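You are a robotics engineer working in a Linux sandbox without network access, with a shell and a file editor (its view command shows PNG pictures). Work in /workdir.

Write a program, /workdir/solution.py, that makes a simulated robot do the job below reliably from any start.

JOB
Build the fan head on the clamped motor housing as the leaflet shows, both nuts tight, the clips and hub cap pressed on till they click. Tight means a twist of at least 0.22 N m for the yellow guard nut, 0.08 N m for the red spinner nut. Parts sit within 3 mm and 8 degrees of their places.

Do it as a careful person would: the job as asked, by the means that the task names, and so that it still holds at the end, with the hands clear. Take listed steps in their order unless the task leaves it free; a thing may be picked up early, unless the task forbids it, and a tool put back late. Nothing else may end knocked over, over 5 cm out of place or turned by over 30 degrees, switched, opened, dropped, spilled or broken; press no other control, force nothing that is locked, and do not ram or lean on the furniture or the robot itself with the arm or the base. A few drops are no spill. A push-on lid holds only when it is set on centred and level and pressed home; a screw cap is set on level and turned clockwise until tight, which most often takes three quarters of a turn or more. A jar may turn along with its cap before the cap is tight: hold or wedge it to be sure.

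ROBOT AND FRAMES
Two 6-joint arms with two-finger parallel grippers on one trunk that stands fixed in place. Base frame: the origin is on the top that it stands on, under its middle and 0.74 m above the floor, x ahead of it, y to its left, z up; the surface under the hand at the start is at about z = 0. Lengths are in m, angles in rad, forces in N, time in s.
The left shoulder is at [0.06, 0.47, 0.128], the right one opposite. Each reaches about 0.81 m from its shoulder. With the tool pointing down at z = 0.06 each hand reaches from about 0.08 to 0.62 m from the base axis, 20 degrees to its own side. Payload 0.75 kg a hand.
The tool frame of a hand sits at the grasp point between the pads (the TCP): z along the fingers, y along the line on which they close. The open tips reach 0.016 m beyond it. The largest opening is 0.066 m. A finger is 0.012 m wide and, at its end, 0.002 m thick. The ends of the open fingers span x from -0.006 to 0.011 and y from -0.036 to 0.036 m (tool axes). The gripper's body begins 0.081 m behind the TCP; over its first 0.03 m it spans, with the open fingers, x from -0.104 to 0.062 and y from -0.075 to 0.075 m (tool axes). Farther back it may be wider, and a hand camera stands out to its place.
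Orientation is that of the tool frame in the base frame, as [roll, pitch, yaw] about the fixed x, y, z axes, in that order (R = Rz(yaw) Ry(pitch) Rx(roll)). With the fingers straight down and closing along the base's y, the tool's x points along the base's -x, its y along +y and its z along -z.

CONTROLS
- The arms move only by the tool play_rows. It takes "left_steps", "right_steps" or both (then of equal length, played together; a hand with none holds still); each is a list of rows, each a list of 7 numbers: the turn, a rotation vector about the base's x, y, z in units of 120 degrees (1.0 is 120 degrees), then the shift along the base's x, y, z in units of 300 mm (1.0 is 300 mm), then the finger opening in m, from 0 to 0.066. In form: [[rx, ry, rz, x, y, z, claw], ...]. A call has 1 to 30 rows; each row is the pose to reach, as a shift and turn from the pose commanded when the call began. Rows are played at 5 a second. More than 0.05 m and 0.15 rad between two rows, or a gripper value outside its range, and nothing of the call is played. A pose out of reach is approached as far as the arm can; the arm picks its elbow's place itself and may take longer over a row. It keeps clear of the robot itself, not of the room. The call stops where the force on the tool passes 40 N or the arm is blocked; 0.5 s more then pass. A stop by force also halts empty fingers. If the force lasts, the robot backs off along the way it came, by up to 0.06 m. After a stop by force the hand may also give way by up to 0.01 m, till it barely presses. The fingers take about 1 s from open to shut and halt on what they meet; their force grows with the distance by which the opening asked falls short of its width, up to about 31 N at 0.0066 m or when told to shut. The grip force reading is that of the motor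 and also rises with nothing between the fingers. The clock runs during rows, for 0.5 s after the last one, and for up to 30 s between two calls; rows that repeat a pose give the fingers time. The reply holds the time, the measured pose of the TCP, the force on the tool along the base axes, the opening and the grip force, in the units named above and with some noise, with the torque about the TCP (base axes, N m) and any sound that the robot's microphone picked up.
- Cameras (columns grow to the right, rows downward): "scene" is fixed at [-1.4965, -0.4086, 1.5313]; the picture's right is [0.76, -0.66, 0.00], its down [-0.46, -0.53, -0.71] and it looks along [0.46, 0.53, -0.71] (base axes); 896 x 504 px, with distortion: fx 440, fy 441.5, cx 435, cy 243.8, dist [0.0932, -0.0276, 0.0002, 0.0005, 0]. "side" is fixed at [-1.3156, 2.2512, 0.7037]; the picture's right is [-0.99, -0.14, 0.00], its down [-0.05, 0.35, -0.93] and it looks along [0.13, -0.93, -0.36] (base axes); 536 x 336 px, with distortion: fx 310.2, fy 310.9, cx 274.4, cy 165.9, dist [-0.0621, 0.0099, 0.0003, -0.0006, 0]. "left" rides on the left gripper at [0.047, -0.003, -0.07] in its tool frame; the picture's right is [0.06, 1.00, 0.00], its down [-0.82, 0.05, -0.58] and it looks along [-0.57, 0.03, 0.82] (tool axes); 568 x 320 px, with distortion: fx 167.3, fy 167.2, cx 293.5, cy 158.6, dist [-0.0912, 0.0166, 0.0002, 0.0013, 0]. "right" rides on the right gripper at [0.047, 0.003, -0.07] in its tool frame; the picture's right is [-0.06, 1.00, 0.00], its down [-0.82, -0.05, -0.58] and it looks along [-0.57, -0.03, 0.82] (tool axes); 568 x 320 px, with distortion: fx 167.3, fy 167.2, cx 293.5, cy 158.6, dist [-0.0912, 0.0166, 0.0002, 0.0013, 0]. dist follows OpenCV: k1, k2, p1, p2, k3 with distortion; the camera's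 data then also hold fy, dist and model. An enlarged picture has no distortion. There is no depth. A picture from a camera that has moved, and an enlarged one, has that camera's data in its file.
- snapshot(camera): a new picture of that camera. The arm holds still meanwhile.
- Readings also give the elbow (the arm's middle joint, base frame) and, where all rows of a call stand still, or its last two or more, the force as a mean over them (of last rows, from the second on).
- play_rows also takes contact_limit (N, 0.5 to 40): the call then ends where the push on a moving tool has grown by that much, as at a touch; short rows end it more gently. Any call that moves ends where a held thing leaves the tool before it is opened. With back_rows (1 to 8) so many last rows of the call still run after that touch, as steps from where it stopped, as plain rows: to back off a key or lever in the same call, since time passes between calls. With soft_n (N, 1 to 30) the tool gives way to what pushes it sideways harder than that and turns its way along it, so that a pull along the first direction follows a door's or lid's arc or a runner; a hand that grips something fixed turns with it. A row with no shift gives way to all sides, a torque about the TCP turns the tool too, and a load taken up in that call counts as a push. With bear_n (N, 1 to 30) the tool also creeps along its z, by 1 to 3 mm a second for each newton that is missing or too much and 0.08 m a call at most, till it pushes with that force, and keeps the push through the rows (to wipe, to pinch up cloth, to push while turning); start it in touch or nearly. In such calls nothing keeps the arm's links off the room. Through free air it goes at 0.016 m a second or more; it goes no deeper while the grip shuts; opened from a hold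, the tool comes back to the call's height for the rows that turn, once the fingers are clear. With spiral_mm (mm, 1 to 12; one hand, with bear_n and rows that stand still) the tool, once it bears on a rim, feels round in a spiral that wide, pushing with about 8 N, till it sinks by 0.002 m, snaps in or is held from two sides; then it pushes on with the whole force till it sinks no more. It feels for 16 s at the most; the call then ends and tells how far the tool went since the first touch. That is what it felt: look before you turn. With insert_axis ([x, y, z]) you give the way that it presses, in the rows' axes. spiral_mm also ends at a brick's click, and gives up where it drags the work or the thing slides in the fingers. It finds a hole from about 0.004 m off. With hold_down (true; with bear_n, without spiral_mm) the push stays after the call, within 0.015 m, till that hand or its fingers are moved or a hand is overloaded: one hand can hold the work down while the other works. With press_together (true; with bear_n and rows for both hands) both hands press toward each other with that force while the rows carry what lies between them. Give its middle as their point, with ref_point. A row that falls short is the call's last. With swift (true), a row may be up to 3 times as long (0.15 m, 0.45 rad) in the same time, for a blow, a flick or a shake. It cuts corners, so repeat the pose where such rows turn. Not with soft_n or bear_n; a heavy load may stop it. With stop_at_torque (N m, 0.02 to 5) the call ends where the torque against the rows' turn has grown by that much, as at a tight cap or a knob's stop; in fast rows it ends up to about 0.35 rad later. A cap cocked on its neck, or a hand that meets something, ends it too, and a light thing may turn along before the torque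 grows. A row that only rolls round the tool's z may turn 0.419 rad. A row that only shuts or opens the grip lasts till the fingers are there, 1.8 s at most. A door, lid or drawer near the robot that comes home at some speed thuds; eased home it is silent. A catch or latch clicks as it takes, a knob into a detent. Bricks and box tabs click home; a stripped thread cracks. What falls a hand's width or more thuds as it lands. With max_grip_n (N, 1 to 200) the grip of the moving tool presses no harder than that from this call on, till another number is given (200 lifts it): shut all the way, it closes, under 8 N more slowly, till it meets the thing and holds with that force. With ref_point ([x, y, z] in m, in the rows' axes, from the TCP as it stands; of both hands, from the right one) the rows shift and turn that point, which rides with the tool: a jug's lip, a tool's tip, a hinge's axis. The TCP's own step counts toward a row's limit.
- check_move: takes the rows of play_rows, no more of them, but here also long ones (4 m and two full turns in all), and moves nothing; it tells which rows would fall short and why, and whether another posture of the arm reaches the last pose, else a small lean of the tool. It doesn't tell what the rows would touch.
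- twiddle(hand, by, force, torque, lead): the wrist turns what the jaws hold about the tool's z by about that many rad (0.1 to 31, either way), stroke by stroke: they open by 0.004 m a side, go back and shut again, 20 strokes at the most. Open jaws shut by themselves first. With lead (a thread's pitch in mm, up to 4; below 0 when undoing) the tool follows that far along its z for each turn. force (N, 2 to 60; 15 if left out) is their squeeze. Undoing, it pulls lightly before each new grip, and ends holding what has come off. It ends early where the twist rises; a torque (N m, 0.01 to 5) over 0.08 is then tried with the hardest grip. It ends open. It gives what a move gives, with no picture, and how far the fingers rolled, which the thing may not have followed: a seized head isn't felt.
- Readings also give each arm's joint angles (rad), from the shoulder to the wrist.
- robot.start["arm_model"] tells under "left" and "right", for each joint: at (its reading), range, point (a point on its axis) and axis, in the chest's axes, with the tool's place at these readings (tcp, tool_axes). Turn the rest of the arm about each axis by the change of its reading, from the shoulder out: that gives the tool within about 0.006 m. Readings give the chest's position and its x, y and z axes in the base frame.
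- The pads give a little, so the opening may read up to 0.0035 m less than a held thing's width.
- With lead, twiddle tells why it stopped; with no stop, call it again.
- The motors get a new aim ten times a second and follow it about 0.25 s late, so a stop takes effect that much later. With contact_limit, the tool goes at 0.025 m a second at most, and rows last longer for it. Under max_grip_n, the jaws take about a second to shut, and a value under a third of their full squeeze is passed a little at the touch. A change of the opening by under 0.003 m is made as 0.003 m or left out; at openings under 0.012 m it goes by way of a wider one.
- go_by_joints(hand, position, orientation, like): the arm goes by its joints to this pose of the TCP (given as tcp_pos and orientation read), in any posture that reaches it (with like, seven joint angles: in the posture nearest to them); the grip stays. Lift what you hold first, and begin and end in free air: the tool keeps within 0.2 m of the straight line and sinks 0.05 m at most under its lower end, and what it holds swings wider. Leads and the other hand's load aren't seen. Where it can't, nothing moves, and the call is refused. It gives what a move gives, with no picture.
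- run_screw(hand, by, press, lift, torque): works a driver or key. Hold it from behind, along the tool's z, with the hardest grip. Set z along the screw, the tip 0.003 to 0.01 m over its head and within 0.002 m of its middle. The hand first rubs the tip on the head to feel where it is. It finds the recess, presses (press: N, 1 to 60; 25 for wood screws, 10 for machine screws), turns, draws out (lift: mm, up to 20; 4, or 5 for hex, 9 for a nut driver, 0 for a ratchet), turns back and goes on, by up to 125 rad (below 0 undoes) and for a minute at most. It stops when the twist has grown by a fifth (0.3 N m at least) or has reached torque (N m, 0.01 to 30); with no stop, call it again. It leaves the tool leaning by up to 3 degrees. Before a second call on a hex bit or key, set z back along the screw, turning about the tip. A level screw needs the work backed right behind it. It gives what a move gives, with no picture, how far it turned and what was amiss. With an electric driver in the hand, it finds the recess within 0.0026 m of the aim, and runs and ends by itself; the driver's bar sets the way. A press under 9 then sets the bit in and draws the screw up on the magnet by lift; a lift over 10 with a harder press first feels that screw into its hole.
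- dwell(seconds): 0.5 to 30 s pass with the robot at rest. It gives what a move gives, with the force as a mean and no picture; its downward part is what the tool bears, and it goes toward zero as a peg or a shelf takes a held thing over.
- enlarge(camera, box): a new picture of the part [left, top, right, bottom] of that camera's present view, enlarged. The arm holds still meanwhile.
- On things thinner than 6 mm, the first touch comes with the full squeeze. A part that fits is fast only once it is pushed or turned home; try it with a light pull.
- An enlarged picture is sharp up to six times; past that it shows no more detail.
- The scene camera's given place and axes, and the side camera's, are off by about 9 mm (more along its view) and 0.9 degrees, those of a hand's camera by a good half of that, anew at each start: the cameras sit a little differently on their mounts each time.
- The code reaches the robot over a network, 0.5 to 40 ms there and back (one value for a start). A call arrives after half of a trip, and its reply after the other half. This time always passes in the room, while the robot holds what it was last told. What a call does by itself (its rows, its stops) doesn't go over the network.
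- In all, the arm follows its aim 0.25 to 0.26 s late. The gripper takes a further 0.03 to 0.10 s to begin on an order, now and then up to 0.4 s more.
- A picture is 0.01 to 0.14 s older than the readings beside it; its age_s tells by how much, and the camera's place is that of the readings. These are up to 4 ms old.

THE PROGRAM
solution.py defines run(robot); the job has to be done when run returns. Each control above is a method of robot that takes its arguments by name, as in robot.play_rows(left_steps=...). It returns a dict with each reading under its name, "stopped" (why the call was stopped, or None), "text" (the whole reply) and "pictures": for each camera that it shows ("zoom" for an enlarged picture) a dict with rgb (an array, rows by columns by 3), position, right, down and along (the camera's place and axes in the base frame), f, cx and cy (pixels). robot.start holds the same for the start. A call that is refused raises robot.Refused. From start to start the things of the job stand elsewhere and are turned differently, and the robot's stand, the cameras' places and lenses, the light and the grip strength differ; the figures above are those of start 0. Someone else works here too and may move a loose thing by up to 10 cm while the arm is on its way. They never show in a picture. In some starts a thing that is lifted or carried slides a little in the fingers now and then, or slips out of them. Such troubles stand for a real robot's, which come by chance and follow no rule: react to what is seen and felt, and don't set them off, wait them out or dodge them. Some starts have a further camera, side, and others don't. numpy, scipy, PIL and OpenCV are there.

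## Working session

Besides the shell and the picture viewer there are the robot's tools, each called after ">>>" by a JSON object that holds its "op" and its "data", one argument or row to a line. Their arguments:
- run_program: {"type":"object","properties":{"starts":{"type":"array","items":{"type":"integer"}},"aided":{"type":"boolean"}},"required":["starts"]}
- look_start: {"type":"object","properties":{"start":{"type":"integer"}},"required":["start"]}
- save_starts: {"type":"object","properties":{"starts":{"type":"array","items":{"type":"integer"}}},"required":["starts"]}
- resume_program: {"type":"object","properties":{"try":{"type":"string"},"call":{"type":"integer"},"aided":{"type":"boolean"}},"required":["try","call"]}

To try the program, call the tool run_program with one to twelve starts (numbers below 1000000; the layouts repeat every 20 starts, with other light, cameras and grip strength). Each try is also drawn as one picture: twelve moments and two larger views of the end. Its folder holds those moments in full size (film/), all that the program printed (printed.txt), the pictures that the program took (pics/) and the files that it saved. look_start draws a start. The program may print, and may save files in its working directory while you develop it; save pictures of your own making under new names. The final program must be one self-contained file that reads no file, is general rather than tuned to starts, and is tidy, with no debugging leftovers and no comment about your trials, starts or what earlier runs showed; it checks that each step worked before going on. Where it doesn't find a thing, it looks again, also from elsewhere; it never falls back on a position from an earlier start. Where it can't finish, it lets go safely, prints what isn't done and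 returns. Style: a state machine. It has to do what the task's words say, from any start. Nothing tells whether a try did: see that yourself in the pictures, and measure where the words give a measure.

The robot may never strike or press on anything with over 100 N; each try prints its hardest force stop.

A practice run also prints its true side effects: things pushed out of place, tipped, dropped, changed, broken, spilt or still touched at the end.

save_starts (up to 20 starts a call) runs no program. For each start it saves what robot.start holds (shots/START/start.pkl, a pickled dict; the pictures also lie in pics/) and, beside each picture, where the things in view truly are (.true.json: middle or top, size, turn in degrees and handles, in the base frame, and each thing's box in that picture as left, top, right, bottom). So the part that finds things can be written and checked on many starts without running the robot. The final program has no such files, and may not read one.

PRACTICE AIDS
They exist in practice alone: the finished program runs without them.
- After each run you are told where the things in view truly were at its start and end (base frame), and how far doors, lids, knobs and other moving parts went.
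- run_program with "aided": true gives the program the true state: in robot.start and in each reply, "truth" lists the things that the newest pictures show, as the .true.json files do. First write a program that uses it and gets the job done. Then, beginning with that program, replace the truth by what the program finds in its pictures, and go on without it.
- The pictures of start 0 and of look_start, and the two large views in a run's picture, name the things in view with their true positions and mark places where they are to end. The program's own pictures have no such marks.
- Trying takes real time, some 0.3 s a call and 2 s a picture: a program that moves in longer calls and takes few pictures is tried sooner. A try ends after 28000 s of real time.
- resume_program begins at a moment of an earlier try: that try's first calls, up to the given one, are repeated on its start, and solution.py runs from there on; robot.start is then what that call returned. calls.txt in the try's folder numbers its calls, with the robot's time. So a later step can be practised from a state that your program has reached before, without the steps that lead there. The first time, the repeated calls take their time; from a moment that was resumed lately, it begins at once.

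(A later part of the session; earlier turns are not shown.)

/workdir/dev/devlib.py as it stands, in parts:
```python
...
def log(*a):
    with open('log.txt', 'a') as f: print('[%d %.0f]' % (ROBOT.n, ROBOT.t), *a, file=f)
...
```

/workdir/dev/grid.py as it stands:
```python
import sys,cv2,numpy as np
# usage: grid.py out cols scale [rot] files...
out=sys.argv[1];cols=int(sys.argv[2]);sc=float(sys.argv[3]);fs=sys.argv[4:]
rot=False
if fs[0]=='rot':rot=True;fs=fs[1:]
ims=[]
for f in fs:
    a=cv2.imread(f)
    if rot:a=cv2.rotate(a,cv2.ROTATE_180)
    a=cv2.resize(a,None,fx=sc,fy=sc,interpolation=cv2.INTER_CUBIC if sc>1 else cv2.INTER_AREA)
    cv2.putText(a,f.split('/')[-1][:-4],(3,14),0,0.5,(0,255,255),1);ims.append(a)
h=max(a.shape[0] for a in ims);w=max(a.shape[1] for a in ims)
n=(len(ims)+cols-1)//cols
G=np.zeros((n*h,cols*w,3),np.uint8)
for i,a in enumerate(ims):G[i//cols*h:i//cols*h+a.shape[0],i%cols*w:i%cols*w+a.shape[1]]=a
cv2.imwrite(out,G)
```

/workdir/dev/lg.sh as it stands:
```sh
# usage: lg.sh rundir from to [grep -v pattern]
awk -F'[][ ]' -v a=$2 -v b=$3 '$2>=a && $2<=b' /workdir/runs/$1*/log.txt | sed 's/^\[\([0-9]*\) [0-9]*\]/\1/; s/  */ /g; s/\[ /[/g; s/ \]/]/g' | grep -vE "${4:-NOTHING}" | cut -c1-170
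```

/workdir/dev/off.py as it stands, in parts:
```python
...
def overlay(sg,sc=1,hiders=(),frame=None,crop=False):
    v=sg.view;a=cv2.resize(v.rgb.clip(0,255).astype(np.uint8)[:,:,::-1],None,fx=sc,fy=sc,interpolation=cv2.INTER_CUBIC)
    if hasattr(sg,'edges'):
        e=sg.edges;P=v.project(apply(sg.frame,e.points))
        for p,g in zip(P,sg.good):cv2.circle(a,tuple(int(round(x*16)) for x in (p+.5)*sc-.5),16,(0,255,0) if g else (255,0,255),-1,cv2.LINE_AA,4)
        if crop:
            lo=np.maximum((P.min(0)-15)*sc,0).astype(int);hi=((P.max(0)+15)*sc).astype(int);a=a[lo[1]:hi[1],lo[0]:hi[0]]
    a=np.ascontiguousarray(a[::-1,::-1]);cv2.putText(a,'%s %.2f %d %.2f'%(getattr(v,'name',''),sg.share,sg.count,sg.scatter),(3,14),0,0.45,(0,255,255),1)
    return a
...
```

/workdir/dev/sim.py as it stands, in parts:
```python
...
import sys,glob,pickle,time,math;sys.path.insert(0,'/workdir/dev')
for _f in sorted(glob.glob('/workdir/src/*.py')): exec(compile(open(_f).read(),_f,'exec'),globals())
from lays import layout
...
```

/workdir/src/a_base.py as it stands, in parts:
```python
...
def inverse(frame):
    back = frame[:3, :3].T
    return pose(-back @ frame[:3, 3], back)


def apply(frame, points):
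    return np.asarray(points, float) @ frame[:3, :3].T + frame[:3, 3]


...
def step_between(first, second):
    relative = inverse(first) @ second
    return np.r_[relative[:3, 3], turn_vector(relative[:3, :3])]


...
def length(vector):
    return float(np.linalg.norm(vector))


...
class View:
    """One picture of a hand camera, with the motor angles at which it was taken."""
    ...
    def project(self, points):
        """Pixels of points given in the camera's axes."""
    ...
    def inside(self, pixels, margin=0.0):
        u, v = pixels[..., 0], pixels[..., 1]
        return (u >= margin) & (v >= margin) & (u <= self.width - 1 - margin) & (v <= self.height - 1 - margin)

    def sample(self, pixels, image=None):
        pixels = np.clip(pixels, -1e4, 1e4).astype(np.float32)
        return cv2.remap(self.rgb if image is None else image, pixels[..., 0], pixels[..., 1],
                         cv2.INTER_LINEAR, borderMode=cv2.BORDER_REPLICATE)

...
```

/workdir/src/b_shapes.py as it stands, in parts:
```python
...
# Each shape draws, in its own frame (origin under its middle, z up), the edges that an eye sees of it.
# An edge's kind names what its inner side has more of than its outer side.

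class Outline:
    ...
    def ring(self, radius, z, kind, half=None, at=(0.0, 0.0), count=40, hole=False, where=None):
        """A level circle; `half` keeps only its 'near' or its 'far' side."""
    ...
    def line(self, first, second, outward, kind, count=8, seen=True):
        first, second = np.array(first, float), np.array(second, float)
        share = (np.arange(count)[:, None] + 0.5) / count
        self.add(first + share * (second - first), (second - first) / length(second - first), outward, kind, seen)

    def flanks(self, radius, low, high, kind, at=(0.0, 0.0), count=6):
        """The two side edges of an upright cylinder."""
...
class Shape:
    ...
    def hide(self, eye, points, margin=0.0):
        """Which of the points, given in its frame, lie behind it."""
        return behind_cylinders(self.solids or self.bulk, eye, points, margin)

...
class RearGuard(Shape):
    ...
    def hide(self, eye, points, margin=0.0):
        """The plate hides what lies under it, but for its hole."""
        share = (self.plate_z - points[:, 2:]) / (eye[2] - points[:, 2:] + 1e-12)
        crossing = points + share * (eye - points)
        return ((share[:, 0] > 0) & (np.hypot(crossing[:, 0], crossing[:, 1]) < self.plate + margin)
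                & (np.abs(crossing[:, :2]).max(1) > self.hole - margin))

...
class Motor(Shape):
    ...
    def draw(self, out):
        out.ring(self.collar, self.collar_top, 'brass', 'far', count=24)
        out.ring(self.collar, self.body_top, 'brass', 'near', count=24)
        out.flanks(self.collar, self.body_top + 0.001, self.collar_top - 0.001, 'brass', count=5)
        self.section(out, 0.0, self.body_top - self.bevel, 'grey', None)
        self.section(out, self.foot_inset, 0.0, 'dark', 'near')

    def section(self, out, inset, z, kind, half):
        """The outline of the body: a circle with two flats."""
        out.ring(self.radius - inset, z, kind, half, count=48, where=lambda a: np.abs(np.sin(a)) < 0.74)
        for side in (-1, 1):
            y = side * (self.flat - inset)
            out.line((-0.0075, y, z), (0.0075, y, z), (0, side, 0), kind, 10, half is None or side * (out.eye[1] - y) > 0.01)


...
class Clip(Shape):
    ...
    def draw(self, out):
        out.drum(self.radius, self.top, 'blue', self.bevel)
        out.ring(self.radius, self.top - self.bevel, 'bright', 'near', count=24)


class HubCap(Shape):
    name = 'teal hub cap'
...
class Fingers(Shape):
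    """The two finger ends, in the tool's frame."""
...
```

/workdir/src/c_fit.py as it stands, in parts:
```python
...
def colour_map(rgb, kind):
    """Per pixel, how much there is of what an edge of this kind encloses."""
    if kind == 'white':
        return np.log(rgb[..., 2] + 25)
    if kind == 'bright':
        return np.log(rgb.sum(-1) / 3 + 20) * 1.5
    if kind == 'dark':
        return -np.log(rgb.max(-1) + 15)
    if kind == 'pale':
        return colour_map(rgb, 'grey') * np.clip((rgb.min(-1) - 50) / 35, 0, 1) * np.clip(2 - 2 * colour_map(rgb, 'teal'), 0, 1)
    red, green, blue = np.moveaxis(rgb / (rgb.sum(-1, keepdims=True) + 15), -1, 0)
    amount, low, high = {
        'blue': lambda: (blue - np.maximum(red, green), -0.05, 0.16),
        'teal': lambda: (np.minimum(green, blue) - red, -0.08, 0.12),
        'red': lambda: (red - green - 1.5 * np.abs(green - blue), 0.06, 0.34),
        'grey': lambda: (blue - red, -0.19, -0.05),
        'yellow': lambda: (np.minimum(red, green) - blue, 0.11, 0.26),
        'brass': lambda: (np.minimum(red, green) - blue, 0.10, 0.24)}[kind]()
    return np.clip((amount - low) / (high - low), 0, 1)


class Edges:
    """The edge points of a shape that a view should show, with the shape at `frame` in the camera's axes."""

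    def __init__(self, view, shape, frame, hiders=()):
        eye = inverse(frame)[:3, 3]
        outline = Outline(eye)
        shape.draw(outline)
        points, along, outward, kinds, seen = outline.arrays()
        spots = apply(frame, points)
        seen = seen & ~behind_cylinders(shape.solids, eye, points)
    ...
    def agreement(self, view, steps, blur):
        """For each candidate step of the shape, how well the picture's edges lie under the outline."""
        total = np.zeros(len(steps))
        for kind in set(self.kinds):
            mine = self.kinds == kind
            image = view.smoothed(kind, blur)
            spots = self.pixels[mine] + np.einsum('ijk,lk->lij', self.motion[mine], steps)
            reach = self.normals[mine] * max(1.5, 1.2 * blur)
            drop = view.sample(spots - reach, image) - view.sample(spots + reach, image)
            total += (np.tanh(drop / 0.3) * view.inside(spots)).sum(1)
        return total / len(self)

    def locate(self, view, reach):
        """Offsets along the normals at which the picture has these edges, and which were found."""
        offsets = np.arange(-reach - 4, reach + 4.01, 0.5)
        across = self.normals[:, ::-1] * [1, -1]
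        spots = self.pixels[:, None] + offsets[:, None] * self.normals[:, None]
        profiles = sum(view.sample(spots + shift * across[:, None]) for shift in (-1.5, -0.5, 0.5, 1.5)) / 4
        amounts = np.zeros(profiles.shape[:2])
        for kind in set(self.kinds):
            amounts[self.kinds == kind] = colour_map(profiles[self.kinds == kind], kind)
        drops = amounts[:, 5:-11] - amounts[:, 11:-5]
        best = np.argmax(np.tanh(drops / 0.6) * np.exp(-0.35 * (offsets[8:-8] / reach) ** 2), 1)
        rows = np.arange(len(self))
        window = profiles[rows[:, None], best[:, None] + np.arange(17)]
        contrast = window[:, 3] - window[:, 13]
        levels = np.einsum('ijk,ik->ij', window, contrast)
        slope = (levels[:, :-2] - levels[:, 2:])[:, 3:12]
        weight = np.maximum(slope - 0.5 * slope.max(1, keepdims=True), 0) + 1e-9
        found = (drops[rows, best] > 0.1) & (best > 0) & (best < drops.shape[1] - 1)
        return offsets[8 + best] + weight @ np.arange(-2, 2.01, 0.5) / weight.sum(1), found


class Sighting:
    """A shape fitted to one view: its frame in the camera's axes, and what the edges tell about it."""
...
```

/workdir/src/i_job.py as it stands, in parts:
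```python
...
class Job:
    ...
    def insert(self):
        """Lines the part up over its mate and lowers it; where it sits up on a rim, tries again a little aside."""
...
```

```bash
cd /workdir && sh dev/lg.sh 029_start48 196 345 'spot|STATE (lift|carry|grasp|approach|release|verify|choose)|fingers' | cut -c1-120
```

```text
196 look blue guard clip 0.85 n 51/60 moved [0.3 -0.1 0.1 1. 1.8 0.3]
196 MOVE grey rear guard left effort 0.1 from [197.6 70.4 -0.1] to seat lean 0.00
198 look grey rear guard 0.98 n 116/224 moved [-0.2 -0.7 -0. 2.4 0.2 0.1]
199 glide miss [-0.9 -0.1 -0.3] [0.7 -0.4 0.1] F [0.3 -1. -1.8] w 16.0
200 look grey rear guard 0.92 n 67/225 moved [-0.2 -0.8 0.1 0.8 0.4 -0.5]
201 glide miss [-0. 0.2 0.3] [-1.4 -1.3 -0.] F [-2.6 4.7 -1.7] w 16.0
203 regard grey rear guard 0.86 0.86 n 43/225 moved [-0.3 0.6 0.1 -1.3 -2.1 -2.8]
203 held [3.8 -93.8 36.9] [0.7 0.6 -1000.]
204 glide miss [0.3 -0.1 -0.1] [-0.1 -2. 0.] F [0.8 -0.4 -1.6] w 4.9
205 regard grey rear guard 0.08 0.92 n 60/226 moved [-0. 4. -13.9 150.4 0.5 0.2]
205 held [3.8 -89.8 50.8] [0.6 -149.2 -988.8]
207 regard grey rear guard 0.94 0.94 n 61/225 moved [-0.1 0.1 -0.5 4.9 -0.2 -0.5]
207 held [3.8 -89.6 51.3] [0.8 -154.1 -988.1]
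207 STATE insert grey rear guard
208 glide h 16.2 miss [0.1 0.7 -1.8] [-7.2 3.5 -0.1] F [-2. 4. -2.5] w 4.9
209 regard grey rear guard 0.95 0.95 n 60/225 moved [0. 0. -0.1 1.2 0.1 0.2]
210 look motor housing 0.51 n 32/79 moved [-0.8 -0.4 0.1 0.4 0.5 -0.4]
213 trim h 17.5 miss [0.3 0.2 -1.2] [-4.4 1.5 -0.] F [-1.6 2.1 -2.3]
214 glide h 8.1 miss [-0.3 -0.5 -2.3] [-3.3 4.9 -3.6] F [4.8 -3.9 -0.1] w 4.9
215 glide h 3.5 miss [0.7 0.2 0.8] [0.4 -2.1 -1.5] F [-0.3 0.2 -1.9] w 4.9
216 glide h -2.3 miss [-0.2 0.1 -0.3] [0.5 0.7 -3.] F [-4.7 6.8 -3.9] w 4.9
218 glide miss [0.7 -1.6 0.3] [1. -1.6 2.3] F [6.1 -7.3 3.1] w 12.2
219 look grey rear guard 0.79 n 79/224 moved [0.2 -1.1 2. 1.4 -3.3 -5.9]
219 HOME grey rear guard [0.1 -1. -0.1] [-3.1 -0.2]
219 MOVE yellow guard nut left effort 4.5 from [327. 320.3 0.1] to [140. -0.] lean 0.00
221 look yellow guard nut 0.06 n 6/105 moved [-0. -0.1 0. -0. 0. -0.]
221 TROUBLE approach the yellow guard nut is not where it was
221 STATE recover yellow guard nut
222 push 0 F [-1.6 0.6 -2.2] w 66.1
224 glide miss [1.2 -0.5 0.2] [-1.9 0. -5.] F [7.3 -3.2 1.4] w 66.1
233 MOVE yellow guard nut left effort 4.5 from [301.7 243.6 0.1] to [140. -0.] lean 0.00
235 look yellow guard nut 0.96 n 100/104 moved [-0.4 -0.2 0.2 -0.2 -0.4 -0.1]
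236 glide miss [1. 0.2 -0.4] [-2.5 1. -4.4] F [2.7 -2.6 -2.1] w 66.1
237 look yellow guard nut 0.96 n 103/107 moved [-0.2 -0.5 0.3 0.1 0.1 -0.2]
238 glide miss [-0. -0.3 -0.4] [-3.5 -1. 2.7] F [-2.3 1.3 -2.2] w 66.1
240 regard yellow guard nut 0.97 0.98 n 99/105 moved [0.1 -0. 0.5 6.1 5.9 1.1]
240 held [-0. 0. 20.1] [-2.2 3.6 -1000.]
241 glide miss [-0.5 0.6 -0.7] [-1. 0. 1.] F [-2.4 2.6 -3.7] w 51.7
242 regard yellow guard nut 0.98 0.93 n 99/105 moved [-0. -0. 0.1 -0.1 0.1 -0.]
242 held [-0. 0. 20.] [-2.2 3.7 -1000.]
244 regard yellow guard nut 0.93 0.93 n 94/105 moved [-0. 0. 0. -0. -0.2 -0.]
244 held [0. -0. 20.] [-2. 3.6 -1000.]
244 STATE set_down yellow guard nut
245 glide h 3.6 miss [-0.5 -0. -0.4] [2.1 -2.1 4.7] F [-0.3 -0.5 -1.6] w 51.7
246 glide h 1.0 miss [0.8 0.1 2.] [-2.9 -2.9 2.7] F [-0.2 1.8 -0.2] w 51.7
248 glide miss [0.4 -0.8 -0.1] [-1. -1. 0.] F [1.7 -6.4 -0.6] w 60.8
249 look yellow guard nut 0.96 n 101/105 moved [0.1 -0.3 0.4 -0.7 0.6 -0.]
249 MOVE yellow guard nut right effort 0.5 from [141.1 0.3 0.2] to seat lean 0.00
252 look yellow guard nut 1.00 n 103/103 moved [-0.3 0.7 0.8 1.9 1.9 0.]
253 glide miss [0.3 0.5 1.4] [0.3 1.4 -2.1] F [0.3 4.7 0.2] w 66.1
254 look yellow guard nut 0.98 n 102/104 moved [0.5 0.3 0.5 0.2 0.5 -0.1]
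255 glide miss [0.2 -0.2 -0.6] [0.5 -0.9 3.1] F [-0.8 3.7 -1.3] w 66.1
257 regard yellow guard nut 0.94 0.94 n 96/105 moved [0.2 -0. 0.5 -0.7 -0.1 -0.3]
257 held [-0.1 -0.1 19.5] [-1.5 0.4 -1000.]
258 glide miss [0.4 1. -0.9] [-0.4 0.1 -0.5] F [0.8 8.3 -0.7] w 51.7
259 regard yellow guard nut 0.95 0.93 n 97/105 moved [0. -0. 0. -0.6 -0.2 -0.]
259 held [-0.1 -0.1 19.5] [-2.1 0.5 -1000.]
261 regard yellow guard nut 0.70 0.72 n 72/104 moved [-0.2 0.5 -0.6 8.7 6.7 0.3]
261 held [-0.1 -0.1 19.5] [-2.1 -0.4 -1000.]
261 STATE insert yellow guard nut
262 glide h 14.8 miss [-0.1 -0.2 -0.1] [2.2 2.8 -1.] F [-0.9 -1.9 -1.7] w 51.7
263 regard yellow guard nut 0.78 0.77 n 73/105 moved [-0. -0.1 -0. -0.8 -0.4 0.]
264 look grey rear guard 0.83 n 85/232 moved [0.6 0.5 -0.2 -1.4 -2.4 3.8]
265 trim h 15.4 miss [0. -0.1 0.5] [1.3 1.4 -0.6] F [-6.5 -9.1 -5.1]
266 glide h 8.3 miss [0.3 -0.3 1.4] [-2.9 -0.6 1.5] F [0.7 0.9 1.1] w 51.7
267 glide h 8.3 miss [0.3 -0.3 2.3] [-2.9 -0.6 1.5] F [2. 3.9 1.7] w 51.7
267 STATE screw yellow guard nut
268 roll True h 7.2 q 2.59 T -0.02 F [-10.3 -13.6 -7.1] w 51.7
269 push 0 h 7.3 F [-5.1 -7.3 -5.3] w 51.7
273 glide h 4.8 miss [-0.5 -1.8 -2.1] [-8. -5.9 -0.9] F [-1.4 -0.8 -2.1] w 65.7
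276 roll True h 2.8 q 2.59 T 0.03 F [-0.2 -2.3 3.5] w 52.1
277 push 0 h 2.8 F [-3.7 -6.2 0.8] w 52.1
281 glide h 4.2 miss [0.5 -0.8 -0.7] [-0.2 5.2 1.] F [3.7 4.1 -0.2] w 65.7
284 roll True h 2.3 q 2.59 T 0.08 F [-9.4 -14.7 0.] w 51.7
285 push 0 h 2.4 F [-4.7 -6.4 -0.2] w 51.7
289 glide h 3.7 miss [0.4 0.7 1.] [3.3 -0.3 -4.3] F [7. 10.8 2.2] w 65.7
292 roll True h 1.7 q 2.59 T 0.08 F [2.6 2.5 3.4] w 50.9
293 push 0 h 1.8 F [5.9 7.7 1.1] w 50.9
297 glide h -0.4 miss [0.2 -0.7 -1.1] [-1.7 -1.1 0.6] F [-3.1 -6. -3.4] w 66.1
299 REPLY play_rows stopped in row 8 (right hand): the torque grew by the amount asked; the commanded pose is now the me
299 roll False h -1.0 q -1.85 T -0.53 F [-6.3 -7.3 0.4] w 50.9
300 push 0 h -0.8 F [-2.9 -1.9 -7.5] w 50.9
301 wind q -1.871 T -0.12
302 wind q -1.871 T 0.27
303 wind q -1.866 T 0.43
304 wind q -1.852 T 0.56
305 push 0 h -0.8 F [4.3 6.7 -1.5] w 50.9
307 glide miss [2. 1.5 12.3] [24.9 7.4 -42.4] F [10.3 12.3 3.5] w 61.2
308 look yellow guard nut 0.96 n 70/105 moved [0.6 -0.7 0.4 0.7 -0.6 0.]
308 HOME yellow guard nut [0.2 -0.5 -0.3] [0.6 -0.9]
308 MOVE teal rotor left effort 2.1 from [557. 197.9 0.] to seat lean -0.30
311 look teal rotor 0.97 n 123/135 moved [-0.2 -1.2 0.7 1.1 -1.8 -3.6]
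312 glide miss [-1. 0.5 0.2] [1.7 2.3 -2.1] F [-6.4 3. -2.2] w 43.7
313 look teal rotor 0.92 n 121/136 moved [-0. 0.3 0.3 2.2 -0.5 -1.4]
314 glide miss [0.1 -0.2 -2.1] [1.1 1.6 1.2] F [-1.4 1. -2.] w 43.7
315 glide miss [-0.4 0.1 -1.6] [1.1 1.6 1.2] F [-2. 1.2 -2.4] w 43.7
317 regard teal rotor 0.92 0.93 n 113/135 moved [-0. -0.1 0.6 1.9 -0.1 4.9]
317 held [7.7 0.1 26.9] [-294.1 -2. -955.8]
318 glide miss [1.2 -0.5 -2.5] [0.1 2. -0.] F [10.3 -5.7 -0.1] w 30.8
319 regard teal rotor 0.93 0.93 n 113/135 moved [-0. 0. 0. 0.8 -0.5 0.9]
319 held [7.7 0.1 26.9] [-293.6 -2.8 -955.9]
321 regard teal rotor 0.34 0.95 n 106/134 moved [0. -0.1 -1. -3.7 0.5 76.]
321 held [8. 0. 27.8] [-293.9 0.9 -955.8]
321 STATE insert teal rotor
322 glide h 32.3 miss [0.2 0.3 -0.5] [-0.2 0.6 -0.2] F [-2.6 3.7 -3.4] w 30.8
323 regard teal rotor 0.95 0.94 n 105/134 moved [-0. 0. 0.1 1.1 0.1 1.5]
324 look grey rear guard 0.43 n 50/232 moved [0.1 -0. -0.2 -0.1 -0.6 -0.1]
324 trim h 32.3 miss [0.2 0.4 -0.5] [-1.6 0.8 -1.3] F [-2.6 3.7 -3.4]
325 glide h 24.5 miss [0. -0.2 -0.3] [2.3 0.7 -1.4] F [0.3 0.2 -2.7] w 30.8
326 glide h 16.6 miss [-0.5 -0.6 -0.2] [3.1 -0.3 1.5] F [0.6 -2. -1.5] w 30.8
327 glide h 9.3 miss [0.2 0. 0.5] [-1.7 -0.2 -1.3] F [7.8 -9.9 3.4] w 30.8
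328 glide h 2.0 miss [-0.4 -0.1 1.2] [1.7 -0.3 -3.3] F [0.6 -1.3 -1.] w 30.8
329 glide h 0.6 miss [0.5 -0.9 2.5] [-0.7 -5.2 -0.3] F [6.1 -9.8 4.] w 30.8
331 glide miss [-0.5 0.4 2.7] [0.7 -1. -0.9] F [-4.5 5.2 -3.] w 39.9
332 look teal rotor 0.93 n 90/135 moved [0.6 -0.3 0.1 -1.6 -0.8 0.8]
332 HOME teal rotor [0.4 0. 0.5] [1. 3.2]
332 MOVE red spinner nut right effort 1.9 from [444.4 -382.7 0.] to seat lean 0.00
335 look red spinner nut 0.96 n 46/48 moved [0.2 -2. 0.4 -1.9 -1.6 -0.3]
336 glide miss [-0.5 -0.5 0.8] [3. 3.9 -6.2] F [2. -0.1 -1.4] w 36.1
337 look red spinner nut 0.92 n 46/50 moved [-0.1 -0.3 0.4 -0.7 -0.9 -0.3]
338 glide miss [-0.2 0.2 -0.4] [2.4 -0.6 1.9] F [1.5 0.7 -1.4] w 36.1
340 regard red spinner nut 0.85 0.85 n 34/50 moved [-0.1 -0.4 0.3 0.1 -8.7 -4.9]
340 held [0.1 -0.1 19.1] [-0.6 -4.4 -1000.]
341 glide miss [0.4 0.2 -1.1] [0.5 4. 3.8] F [4.2 1. -1.] w 23.6
342 regard red spinner nut 0.89 0.92 n 36/50 moved [-0. 0. 0.2 -1.1 -11. 1.]
342 held [0.1 -0. 19.1] [-0.5 -4.2 -1000.]
344 regard red spinner nut 0.85 0.87 n 34/50 moved [-0.1 -0.1 -0.1 -1.3 -4.6 -0.5]
344 held [0.1 -0.1 19.1] [-0.6 -4.1 -1000.]
344 STATE insert red spinner nut
345 glide h 10.1 miss [-0. -0.6 -2.4] [-0.6 4.3 2.8] F [-4.7 -6.6 -5.2] w 23.6
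```

```bash
cd /workdir && D=runs/029_start48; python3 dev/grid.py dev/a.png 3 1 $D/s069* $D/s072* $D/s074* $D/s077* $D/s160* $D/s164*
```

```text
Traceback (most recent call last):
  File "/workdir/dev/grid.py", line 10, in <module>
    a=cv2.resize(a,None,fx=sc,fy=sc,interpolation=cv2.INTER_CUBIC if sc>1 else cv2.INTER_AREA)
cv2.error: OpenCV(4.12.0) /io/opencv/modules/imgproc/src/resize.cpp:4208: error: (-215:Assertion failed) !ssize.empty() in function 'resize'
```

```bash
cd /workdir && grep -h "REPLY" runs/029_start48/log.txt | cut -c1-330; sh dev/lg.sh 029_start48 346 514 'spot|STATE (lift|carry|grasp|approach|release|verify|choose)|fingers|REPLY|held' | awk '!($1>365 && $1<400)' | cut -c1-110; ls runs/029_start48/s0[67]*jpg | head -5; cat dev/grid.py
```

```text
[299 513] REPLY play_rows stopped in row 8 (right hand): the torque grew by the amount asked; the commanded pose is now the measured one None []
[407 776] REPLY play_rows stopped in row 11 (right hand): the torque grew by the amount asked; the commanded pose is now the measured one None []
[463 859] REPLY play_rows stopped in row 2 (right hand): the force on the tool passed its limit at 40 N (the readings are from after the stop); the commanded pose is now the measured one None []
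[481 880] REPLY play_rows None snap []
[508 920] REPLY play_rows stopped in row 2 (left hand): the force on the tool passed its limit at 40 N (the readings are from after the stop); the commanded pose is now the measured one None []
346 regard red spinner nut 0.87 0.90 n 35/50 moved [-0.1 -0.1 0.2 3.5 -17.3 -0.3]
347 look teal rotor 0.85 n 79/134 moved [0.5 0.7 0.2 2.7 0.5 -0.8]
348 glide h 16.0 miss [0.4 0.4 3.5] [3. -5.8 -0.3] F [8.3 9.1 5.5] w 23.6
349 trim h 16.3 miss [0.2 0.1 3.8] [2.1 -3.7 -1.1] F [-7.2 -9.5 -5.3]
350 glide h 6.1 miss [-0.1 -0.1 1.1] [-2.5 -1.6 0.2] F [5. 6.7 3.6] w 23.6
350 STATE screw red spinner nut
351 roll True h 5.5 q 2.59 T 0.07 F [5.6 9.6 8.6] w 23.6
352 push 0 h 5.5 F [5.5 8.1 3.3] w 23.6
356 glide h 2.6 miss [0.1 0.3 -2.9] [-0.1 -0.8 0.1] F [5.3 6.6 1.1] w 36.5
359 roll True h 1.8 q 2.59 T 0.01 F [-3.3 -2.9 0.] w 23.6
360 push 0 h 3.3 F [-10.2 -12.7 -0.2] w 23.6
364 glide h 2.6 miss [0.7 0.2 -1.9] [-3.1 0.2 1.3] F [10.3 13.6 3.5] w 35.7
400 push 0 h 3.0 F [0.8 1.7 -2.6] w 23.9
404 glide h 1.8 miss [1.1 1.4 1.8] [3.1 4.1 -0.] F [4.4 6.7 0.4] w 36.1
407 roll False h 0.8 q 1.43 T -0.07 F [-4.7 -6.9 -0.7] w 23.6
408 push 0 h 3.4 F [-1.1 -2.1 -8.5] w 23.6
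409 wind q 1.436 T 0.07
410 wind q 1.456 T 0.16
411 wind q 1.461 T 0.3
412 push 0 h 5.7 F [-0.3 -1. -7.8] w 23.6
414 glide miss [0.3 0.2 17.1] [-29.6 -3.9 -5.8] F [-4.4 -7. -5.] w 32.7
415 look red spinner nut 0.88 n 43/49 moved [-1. 0.2 -4.6 6.5 -5.8 0.]
415 HOME red spinner nut [-0.5 0.8 1.1] [-8.2 0.1]
415 MOVE white front guard right effort 0.5 from [285.1 -207. -0.1] to seat lean -0.15
417 look white front guard 0.97 n 113/154 moved [0.2 0.1 -0.1 -0.7 -0.2 0.3]
418 glide miss [0.7 0.5 0.5] [-1.8 3.4 -1.7] F [2.6 4.7 0.3] w 45.6
419 look white front guard 0.90 n 80/128 moved [0.3 0.3 -0. -2.1 -0.5 -0.5]
420 glide miss [0.2 1.1 0.4] [-0.8 -3.9 1.8] F [4. 4.6 1.] w 45.6
422 regard white front guard 0.84 0.84 n 63/116 moved [-0.4 0.7 0. 0.2 -1.2 -0.3]
423 glide miss [-0.9 -0. -1.8] [0.8 1.7 -4.8] F [0.2 0. -3.2] w 32.7
424 glide miss [-1. 0.1 -2.4] [0.9 4.8 -3.6] F [-0.7 -0.3 -4.5] w 32.7
425 glide miss [-0.5 -0.1 -0.7] [2.7 -1.1 2.] F [1.8 2.5 -2.3] w 32.7
426 regard white front guard 0.87 0.88 n 66/116 moved [-0.1 0.1 -0. -0.6 -0.7 0.2]
428 regard white front guard 0.76 0.76 n 57/116 moved [-0. -0. 0. -0. -0.8 -0.1]
428 STATE insert white front guard
429 glide h 14.2 miss [-0.1 -0.4 -1.8] [-1. 3.2 -0.3] F [-4.7 -4.6 -5.2] w 32.7
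430 regard white front guard 0.79 0.77 n 59/116 moved [-0. 0. 0. 0.2 -0.3 0.3]
430 look nothing to see
431 trim h 16.0 miss [0.3 0.2 0.] [-1. -2.1 -0.6] F [-0.2 0. -0.8]
432 glide h 9.0 miss [0.5 -0.2 1.] [3.1 -0.3 -1.3] F [6. 7.3 2.7] w 32.7
433 glide h 0.0 miss [0.1 -0.1 0.] [-0.1 -0.6 3.3] F [-1.5 -2.7 -3.8] w 32.7
434 glide h -0.2 miss [0.2 -0.1 1.8] [-0.1 -0.6 3.2] F [5.2 6.6 3.] w 32.7
436 glide miss [0.4 0.3 -0.7] [1.3 1.9 5.6] F [-2. -3. -3.4] w 41.4
437 look white front guard 0.88 n 92/143 moved [0.5 0.1 -0.2 0.5 -0.5 0.1]
437 HOME white front guard [0.2 0.4 -0.2] [1.2 -0.7]
437 MOVE blue guard clip right effort 1.5 from [480.7 -425.4 -0.] to seat lean 0.00
439 look blue guard clip 0.88 n 50/57 moved [-0.2 -0.5 0.4 -0.9 0.2 -0.1]
440 glide miss [0.6 -0.2 0.8] [-0.1 0.4 1.1] F [3.4 0.7 -0.5] w 26.6
441 look blue guard clip 0.86 n 49/57 moved [-0. -0.6 -0. 0.4 0.3 -0.3]
442 glide miss [-0. 0.1 0.4] [0.2 2.6 -0.9] F [-3.4 -0.2 -2.7] w 26.6
444 regard blue guard clip 0.93 0.93 n 39/58 moved [-0.1 0.2 -0. 0.3 0.5 -0.1]
445 glide miss [0.7 0.1 0.4] [0.1 -1.1 0.7] F [4.4 1. -0.7] w 14.1
446 regard blue guard clip 0.86 0.86 n 36/58 moved [-0. -0. 0. -0.4 1.3 0.]
448 regard blue guard clip 0.50 0.56 n 23/58 moved [0.1 0.1 0.4 7.5 -105.3 -0.5]
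448 STATE insert blue guard clip
449 glide h 13.8 miss [0.1 0.4 1.8] [0.3 -4.5 0.7] F [2.3 3.5 1.8] w 14.1
450 regard blue guard clip 0.62 0.76 n 31/59 moved [0.4 -0.1 -2.5 -7.8 118. -1.3]
451 look white front guard 0.58 n 14/113 moved [0.1 -0.1 0.4 -0.7 2.4 2.7]
452 glide h 10.1 miss [-0.6 0.1 -1.9] [2. 2.8 -1.1] F [1.2 2.9 0.1] w 14.1
455 trim h 10.5 miss [-0.1 0.2 -1.5] [1.9 -0.2 -1.2] F [-3.5 -3.6 -4.3]
456 glide h 5.3 miss [0.1 -0.3 0.3] [-2.4 -1.7 -2.6] F [0. -3.1 -2.4] w 14.1
456 STATE press blue guard clip
457 push 8 h 5.2 F [4.8 7.8 7.8] w 14.1
458 push 12 h 4.3 F [-0.2 4.4 7.7] w 14.1
459 push 16 h -0.5 F [2.5 9.3 14.6] w 13.3
460 push 20 h -0.7 F [4.4 13.4 24.3] w 13.3
461 push 24 h -4.3 F [3.4 12.4 22.4] w 13.3
462 push 28 h -6.2 F [6.8 16.1 31.5] w 12.9
463 push 32 h -5.5 F [-5.6 -7.6 -3.] w 12.9
464 push 0 h -4.4 F [-1.3 -2.4 -5.8] w 12.9
466 glide miss [0.2 1. 7.9] [-4.3 -18. 4.1] F [-2.8 -5.4 -5.4] w 22.8
467 look blue guard clip 0.58 n 34/59 moved [0.7 -0.7 6.5 2.6 11.8 0.5]
467 TROUBLE verify the blue guard clip is not home
467 STATE recover blue guard clip
468 push 0 F [-2.3 -2.5 -3.2] w 22.8
470 glide miss [0. 0.6 0.2] [-4. -2.5 -2.5] F [0.9 1.7 -0.7] w 27.0
470 MOVE blue guard clip right effort 3.2 from [289.8 -104.6 106.7] to seat lean 0.00
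472 look blue guard clip 0.61 n 35/57 moved [0.1 -0.2 0.3 1.1 1.6 0.1]
473 glide miss [0.7 0.2 -0.2] [1.5 -0.2 -5.6] F [-2.5 -3.6 -3.1] w 27.0
474 look blue guard clip 0.68 n 39/57 moved [0.1 -0.3 -0.1 0.3 0.8 0.]
475 glide miss [-0. 0.7 0.] [-3. -2.4 -2.3] F [1.7 2. 0.3] w 27.0
477 regard blue guard clip 0.45 0.62 n 24/57 moved [0.1 -0.2 0.1 21. -100.2 2.5]
477 STATE press blue guard clip
478 push 8 h 1.8 F [1. 3.1 3.8] w 13.7
479 push 12 h 1.4 F [1.9 8.6 13.6] w 13.7
480 push 16 h 1.0 F [0.5 6.1 17.1] w 13.3
481 push 20 h -0.8 F [1. 7.1 18.9] snap w 13.3
482 push 0 h -0.6 F [-1.8 -2. -1.4] snap w 13.3
484 glide miss [0.4 0.7 -0.3] [-1.1 -2.9 -0.2] F [2.8 3.9 0.2] w 23.2
485 look blue guard clip 0.55 n 32/58 moved [1.1 -1.2 -0.5 -2.9 -31.9 1.1]
485 HOME blue guard clip [1.2 0.2 -1.4] [-21.8 -21.7]
485 MOVE blue guard clip left effort 1.8 from [140.5 -79.2 -0.1] to seat lean 0.00
488 look blue guard clip 0.88 n 50/57 moved [-0.3 -1. 0.3 0.2 0.6 -0.4]
489 glide miss [0.9 0.3 0.1] [-0. -0.8 -3.5] F [-1.3 4.6 -3.6] w 27.0
490 look blue guard clip 0.88 n 50/57 moved [0.1 -1. 0.5 0.7 0.8 -0.4]
491 glide miss [0. 0.6 0.7] [-0.4 -0.8 -1.7] F [-1.4 11.2 -3.5] w 27.0
493 regard blue guard clip 0.74 0.71 n 28/59 moved [0.9 -0.3 0.6 0.6 0.9 0.1]
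494 glide miss [0.2 -0.8 0.4] [-0. -0. 2.] F [0.1 -7.1 -1.3] w 13.7
495 regard blue guard clip 0.49 0.71 n 27/59 moved [0.6 -0.4 -1.9 27.5 11.5 -0.]
497 regard blue guard clip 0.63 0.61 n 23/59 moved [-0.3 0.2 1.4 -61.2 -68.6 -0.3]
497 STATE insert blue guard clip
498 glide h 10.9 miss [-0. 0.4 -1.1] [-1.3 -1.2 -0.2] F [-0.2 -0.1 -2.3] w 13.7
499 regard blue guard clip 0.63 0.61 n 22/59 moved [-0. -0. 0. 0.3 -0.2 -0.]
500 look white front guard 0.48 n 15/113 moved [-0.4 -0.2 -0.1 3.1 -3.6 0.8]
500 trim h 10.9 miss [0. 0.4 -1.1] [-1.6 -1.1 -0.2] F [-0.2 -0.1 -2.3]
501 glide h 6.9 miss [-0.1 -0.1 1.9] [1.3 -3.2 -0.1] F [-1.6 3.1 -2.1] w 13.7
501 STATE press blue guard clip
502 push 8 h 5.8 F [1.7 -5.6 4.2] w 13.7
503 push 12 h 3.8 F [5. -8.8 8.1] w 13.3
504 push 16 h 1.0 F [4.9 -11. 11.3] w 13.3
505 push 20 h -0.2 F [6.1 -12.5 18.4] w 13.3
506 push 24 h -3.2 F [7.7 -15.2 23.5] w 13.3
507 push 28 h -7.0 F [7.5 -14.6 24.4] w 12.9
508 push 32 h -6.6 F [-4.3 8.5 -2.1] w 12.9
509 push 0 h -5.1 F [-1.7 3.5 -6.5] w 12.9
511 glide miss [0.8 -2. 9.9] [6.1 -21.3 0.2] F [0.2 2.2 -2.9] w 22.8
512 look blue guard clip 0.51 n 30/59 moved [0.5 -1.4 3.9 11.7 -0. 0.5]
512 TROUBLE verify the blue guard clip is not where it was left
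512 STATE recover blue guard clip
513 push 0 F [0. 1.6 -2.] w 22.8
runs/029_start48/s065_capt.jpg
runs/029_start48/s067_motorf.jpg
runs/029_start48/s069_motorf.jpg
runs/029_start48/s072_motorf.jpg
runs/029_start48/s074_motorf.jpg
import sys,cv2,numpy as np
# usage: grid.py out cols scale [rot] files...
out=sys.argv[1];cols=int(sys.argv[2]);sc=float(sys.argv[3]);fs=sys.argv[4:]
rot=False
if fs[0]=='rot':rot=True;fs=fs[1:]
ims=[]
for f in fs:
    a=cv2.imread(f)
    if rot:a=cv2.rotate(a,cv2.ROTATE_180)
    a=cv2.resize(a,None,fx=sc,fy=sc,interpolation=cv2.INTER_CUBIC if sc>1 else cv2.INTER_AREA)
    cv2.putText(a,f.split('/')[-1][:-4],(3,14),0,0.5,(0,255,255),1);ims.append(a)
h=max(a.shape[0] for a in ims);w=max(a.shape[1] for a in ims)
n=(len(ims)+cols-1)//cols
G=np.zeros((n*h,cols*w,3),np.uint8)
for i,a in enumerate(ims):G[i//cols*h:i//cols*h+a.shape[0],i%cols*w:i%cols*w+a.shape[1]]=a
cv2.imwrite(out,G)
```

```bash
cd /workdir && D=runs/029_start48; python3 dev/grid.py dev/a.png 3 1 $D/s069*jpg $D/s074*jpg $D/s164*jpg $D/s446*jpg $D/s450*jpg $D/s467*jpg $D/s495*jpg $D/s500*jpg $D/s512*jpg && echo ok
```

```text
ok
```

View /workdir/dev/a.png

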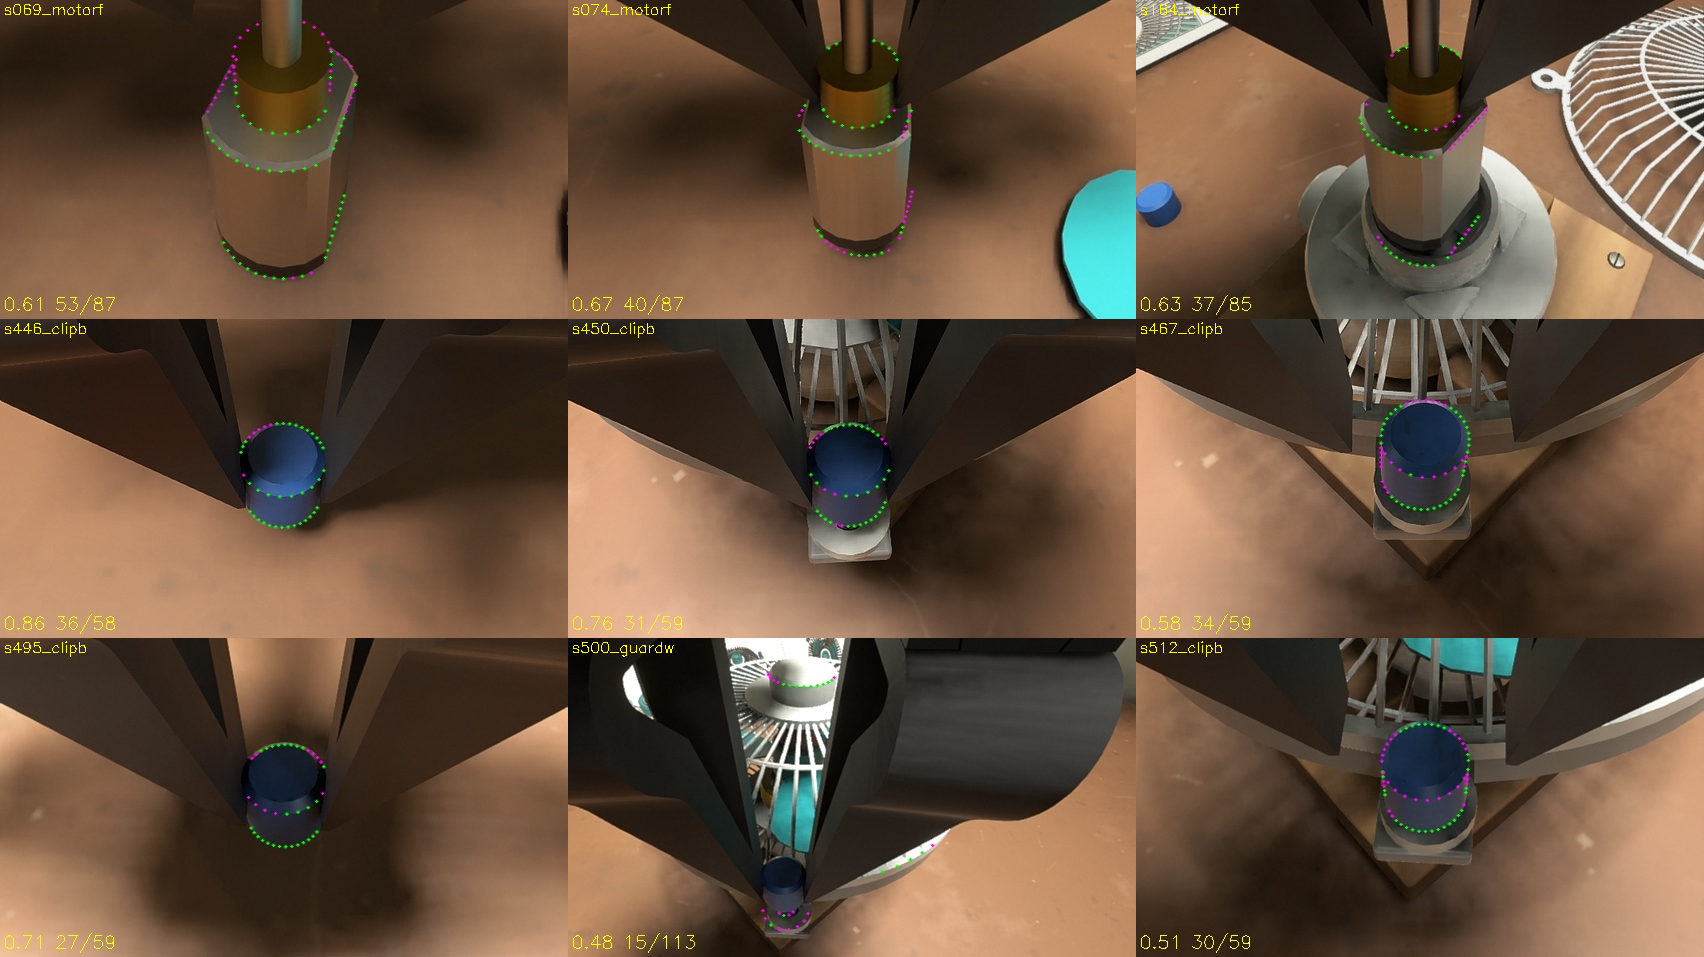

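```bash
cd /workdir && python3 - <<'E'
def sub(f,a,b):
    s=open(f).read(); assert s.count(a)==1,(f,a,s.count(a)); open(f,'w').write(s.replace(a,b))
sub('src/c_fit.py','''    if kind == 'white':
        return np.log(rgb[..., 2] + 25)
''','''    if kind == 'any':
        return np.log(rgb + 15)
    if kind == 'white':
        return np.log(rgb[..., 2] + 25)
''')
sub('src/c_fit.py','''class Edges:
''','''def drop(inner, outer, kind):
    """How well two values of a colour map, on either side of an edge, suit an edge of this kind."""
    return 0.7 * np.linalg.norm(inner - outer, axis=-1) if kind == 'any' else inner - outer


class Edges:
''')
sub('src/c_fit.py','''            drop = view.sample(spots - reach, image) - view.sample(spots + reach, image)
            total += (np.tanh(drop / 0.3) * view.inside(spots)).sum(1)
''','''            drops = drop(view.sample(spots - reach, image), view.sample(spots + reach, image), kind)
            total += (np.tanh(drops / 0.3) * view.inside(spots)).sum(1)
''')
sub('src/c_fit.py','''        amounts = np.zeros(profiles.shape[:2])
        for kind in set(self.kinds):
            amounts[self.kinds == kind] = colour_map(profiles[self.kinds == kind], kind)
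        drops = amounts[:, 5:-11] - amounts[:, 11:-5]
''','''        drops = np.zeros((len(self), len(offsets) - 16))
        for kind in set(self.kinds):
            amounts = colour_map(profiles[self.kinds == kind], kind)
            drops[self.kinds == kind] = drop(amounts[:, 5:-11], amounts[:, 11:-5], kind)
''')
sub('src/b_shapes.py',"# An edge's kind names what its inner side has more of than its outer side.","# An edge's kind names what its inner side has more of than its outer side; 'any' contrast will do for some.")
sub('src/b_shapes.py','''        out.ring(self.collar, self.collar_top, 'brass', 'far', count=24)
        out.ring(self.collar, self.body_top, 'brass', 'near', count=24)
        out.flanks(self.collar, self.body_top + 0.001, self.collar_top - 0.001, 'brass', count=5)
        self.section(out, 0.0, self.body_top - self.bevel, 'grey', None)
        self.section(out, self.foot_inset, 0.0, 'dark', 'near')

    def section(self, out, inset, z, kind, half):
        """The outline of the body: a circle with two flats."""
        out.ring(self.radius - inset, z, kind, half, count=48, where=lambda a: np.abs(np.sin(a)) < 0.74)
        for side in (-1, 1):
            y = side * (self.flat - inset)
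            out.line((-0.0075, y, z), (0.0075, y, z), (0, side, 0), kind, 10, half is None or side * (out.eye[1] - y) > 0.01)
''','''        out.ring(self.collar, self.collar_top, 'any', count=28)
        out.ring(self.collar, self.body_top, 'brass', 'near', count=24)
        out.flanks(self.collar, self.body_top + 0.001, self.collar_top - 0.001, 'any', count=5)
        out.flanks(self.shaft, self.collar_top + 0.002, self.top - 0.002, 'any', count=8)
        self.section(out, 0.0, self.body_top - self.bevel, 'any', None)
        self.section(out, 0.0, self.foot, 'dark', 'near', hole=True)
        self.section(out, self.foot_inset, 0.0, 'dark', 'near')

    def section(self, out, inset, z, kind, half, hole=False):
        """The outline of the body: a circle with two flats."""
        out.ring(self.radius - inset, z, kind, half, count=48, hole=hole, where=lambda a: np.abs(np.sin(a)) < 0.74)
        for side in (-1, 1):
            y = side * (self.flat - inset)
            out.line((-0.0075, y, z), (0.0075, y, z), (0, -side if hole else side, 0), kind, 10,
                     half is None or side * (out.eye[1] - y) > 0.01)
''')
sub('src/b_shapes.py',"""        out.ring(self.radius, self.top - self.bevel, 'bright', 'near', count=24)


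class HubCap""","""        out.ring(self.radius, self.top - self.bevel, 'any', 'near', count=24)
        out.ring(self.radius - self.bevel, self.top, 'any', count=20)


class HubCap""")
E
cat > dev/refit.py <<'E'
import sys,glob,pickle
for _f in sorted(glob.glob('/workdir/src/*.py')): exec(compile(open(_f).read(),_f,'exec'),globals())
np.set_printoptions(precision=1,suppress=True,linewidth=170)
SH={c.name:c for c in (Housing,RearGuard,FrontGuard,Motor,GuardNut,Rotor,SpinnerNut,Clip,HubCap,Leaflet)}
def load(f):
    d=pickle.load(open(f,'rb'));p=d['pic'];p['rgb']=cv2.imdecode(p['rgb'],1);v=View(p);v.name=f.split('/')[-2][:3]+'s'+f.split('/')[-2].split('start')[1]+' '+f.split('/')[-1][1:4];cam=d['tool']@d['mount'];d['cam']=cam
    seen=(cam@d['frame'])[:3,3]
    blocks=[(Fingers(d['opening']),d['mount'],.0006)]+[(SH[n](),inverse(fr)@cam,0) for n,fr in d['others'] if not(n==d['name'] and length(fr[:3,3]-seen)<.012)]
    if d['held'] and d['held'][0]!=d['name']: blocks.append((SH[d['held'][0]](),inverse(d['held'][1]),0))
    d['hiders']=[lambda s,sh=sh,b=b,e=e:sh.hide(b[:3,3],apply(b,s),e) for sh,b,e in blocks];d['view']=v;d['shape']=SH[d['name']]();return d
def overlay(sg,sc=1,crop=None):
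    v=sg.view;a=cv2.resize((255*(v.rgb.clip(0,255)/255)**.7).astype(np.uint8)[:,:,::-1],None,fx=sc,fy=sc,interpolation=cv2.INTER_CUBIC)
    if hasattr(sg,'edges'):
        P=v.project(apply(sg.frame,sg.edges.points))
        for p,g in zip(P,sg.good):cv2.circle(a,tuple(int(round(x*16)) for x in (p+.5)*sc-.5),16,(0,255,0) if g else (255,0,255),-1,cv2.LINE_AA,4)
        if crop: a=cv2.getRectSubPix(a,crop,tuple(map(float,(P.min(0)+P.max(0))/2*sc)))
    a=np.ascontiguousarray(a[::-1,::-1]);cv2.putText(a,'%s %.2f %d'%(v.name,sg.share,sg.count),(3,14),0,0.45,(0,255,255),1);return a
def show(ims,cols,out='/workdir/dev/a.png'):
    h=max(a.shape[0] for a in ims);w=max(a.shape[1] for a in ims);G=np.zeros(((len(ims)+cols-1)//cols*h,cols*w,3),np.uint8)
    for i,a in enumerate(ims):G[i//cols*h:i//cols*h+a.shape[0],i%cols*w:i%cols*w+a.shape[1]]=a
    cv2.imwrite(out,G)
def best(d): return max((Sighting(d['view'],d['shape'],g,s,d['hiders']) for g,s in d['guesses']),key=lambda s:s.share*s.count)
E
cat > dev/t.py <<'E'
import sys;sys.path.insert(0,'dev')
from refit import *
ims=[]
for n in (67,69,72,77,158,164):
    d=load(glob.glob('/workdir/runs/029_start48/s%03d*pkl'%n)[0]);s=best(d);ims.append(overlay(s,1.4,(280,440)));print(n,s.share,step_between(d['guesses'][0][0],s.frame)*1e3)
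for n in (441,446,450,467,495,512):
    d=load(glob.glob('/workdir/runs/029_start48/s%03d*pkl'%n)[0]);s=best(d);ims.append(overlay(s,2.4,(280,320)));print(n,s.share,step_between(d['guesses'][0][0],s.frame)*1e3)
show(ims,6)
E
python3 dev/t.py
```

```text
67 0.7086614173228346 [-3.1  0.5 -1.1  3.2  0.1  9.4]
69 0.6666666666666666 [ 0.2  0.5  0.8 -1.5 -1.7  1.6]
72 0.5806451612903226 [  0.7  -0.    1.7   1.6 -29.7  11.1]
77 0.5638297872340425 [  1.3   1.6  -0.2  34.8 -24.7   1.6]
158 0.7528089887640449 [  0.3  -0.1   0.6   2.2  -5.9 -42.7]
164 0.6813186813186813 [ -0.8  -0.8  -0.9 -27.3  27.7   3.5]
441 0.7402597402597403 [-0.1 -0.6  0.1  0.4  0.2 -0.3]
446 0.7580645161290323 [-0.2 -0.   0.3  0.   5.1  0.1]
450 0.5737704918032787 [  0.5  -0.1  -2.6  -8.2 117.9  -1.4]
467 0.6962025316455697 [ 0.5 -0.7  6.9  3.5  5.7  0.5]
495 0.6551724137931034 [ 0.6 -0.4 -1.7 -6.2  9.3  0.8]
512 0.6538461538461539 [-0.6 -0.5  7.   6.2  7.2  0.7]
```

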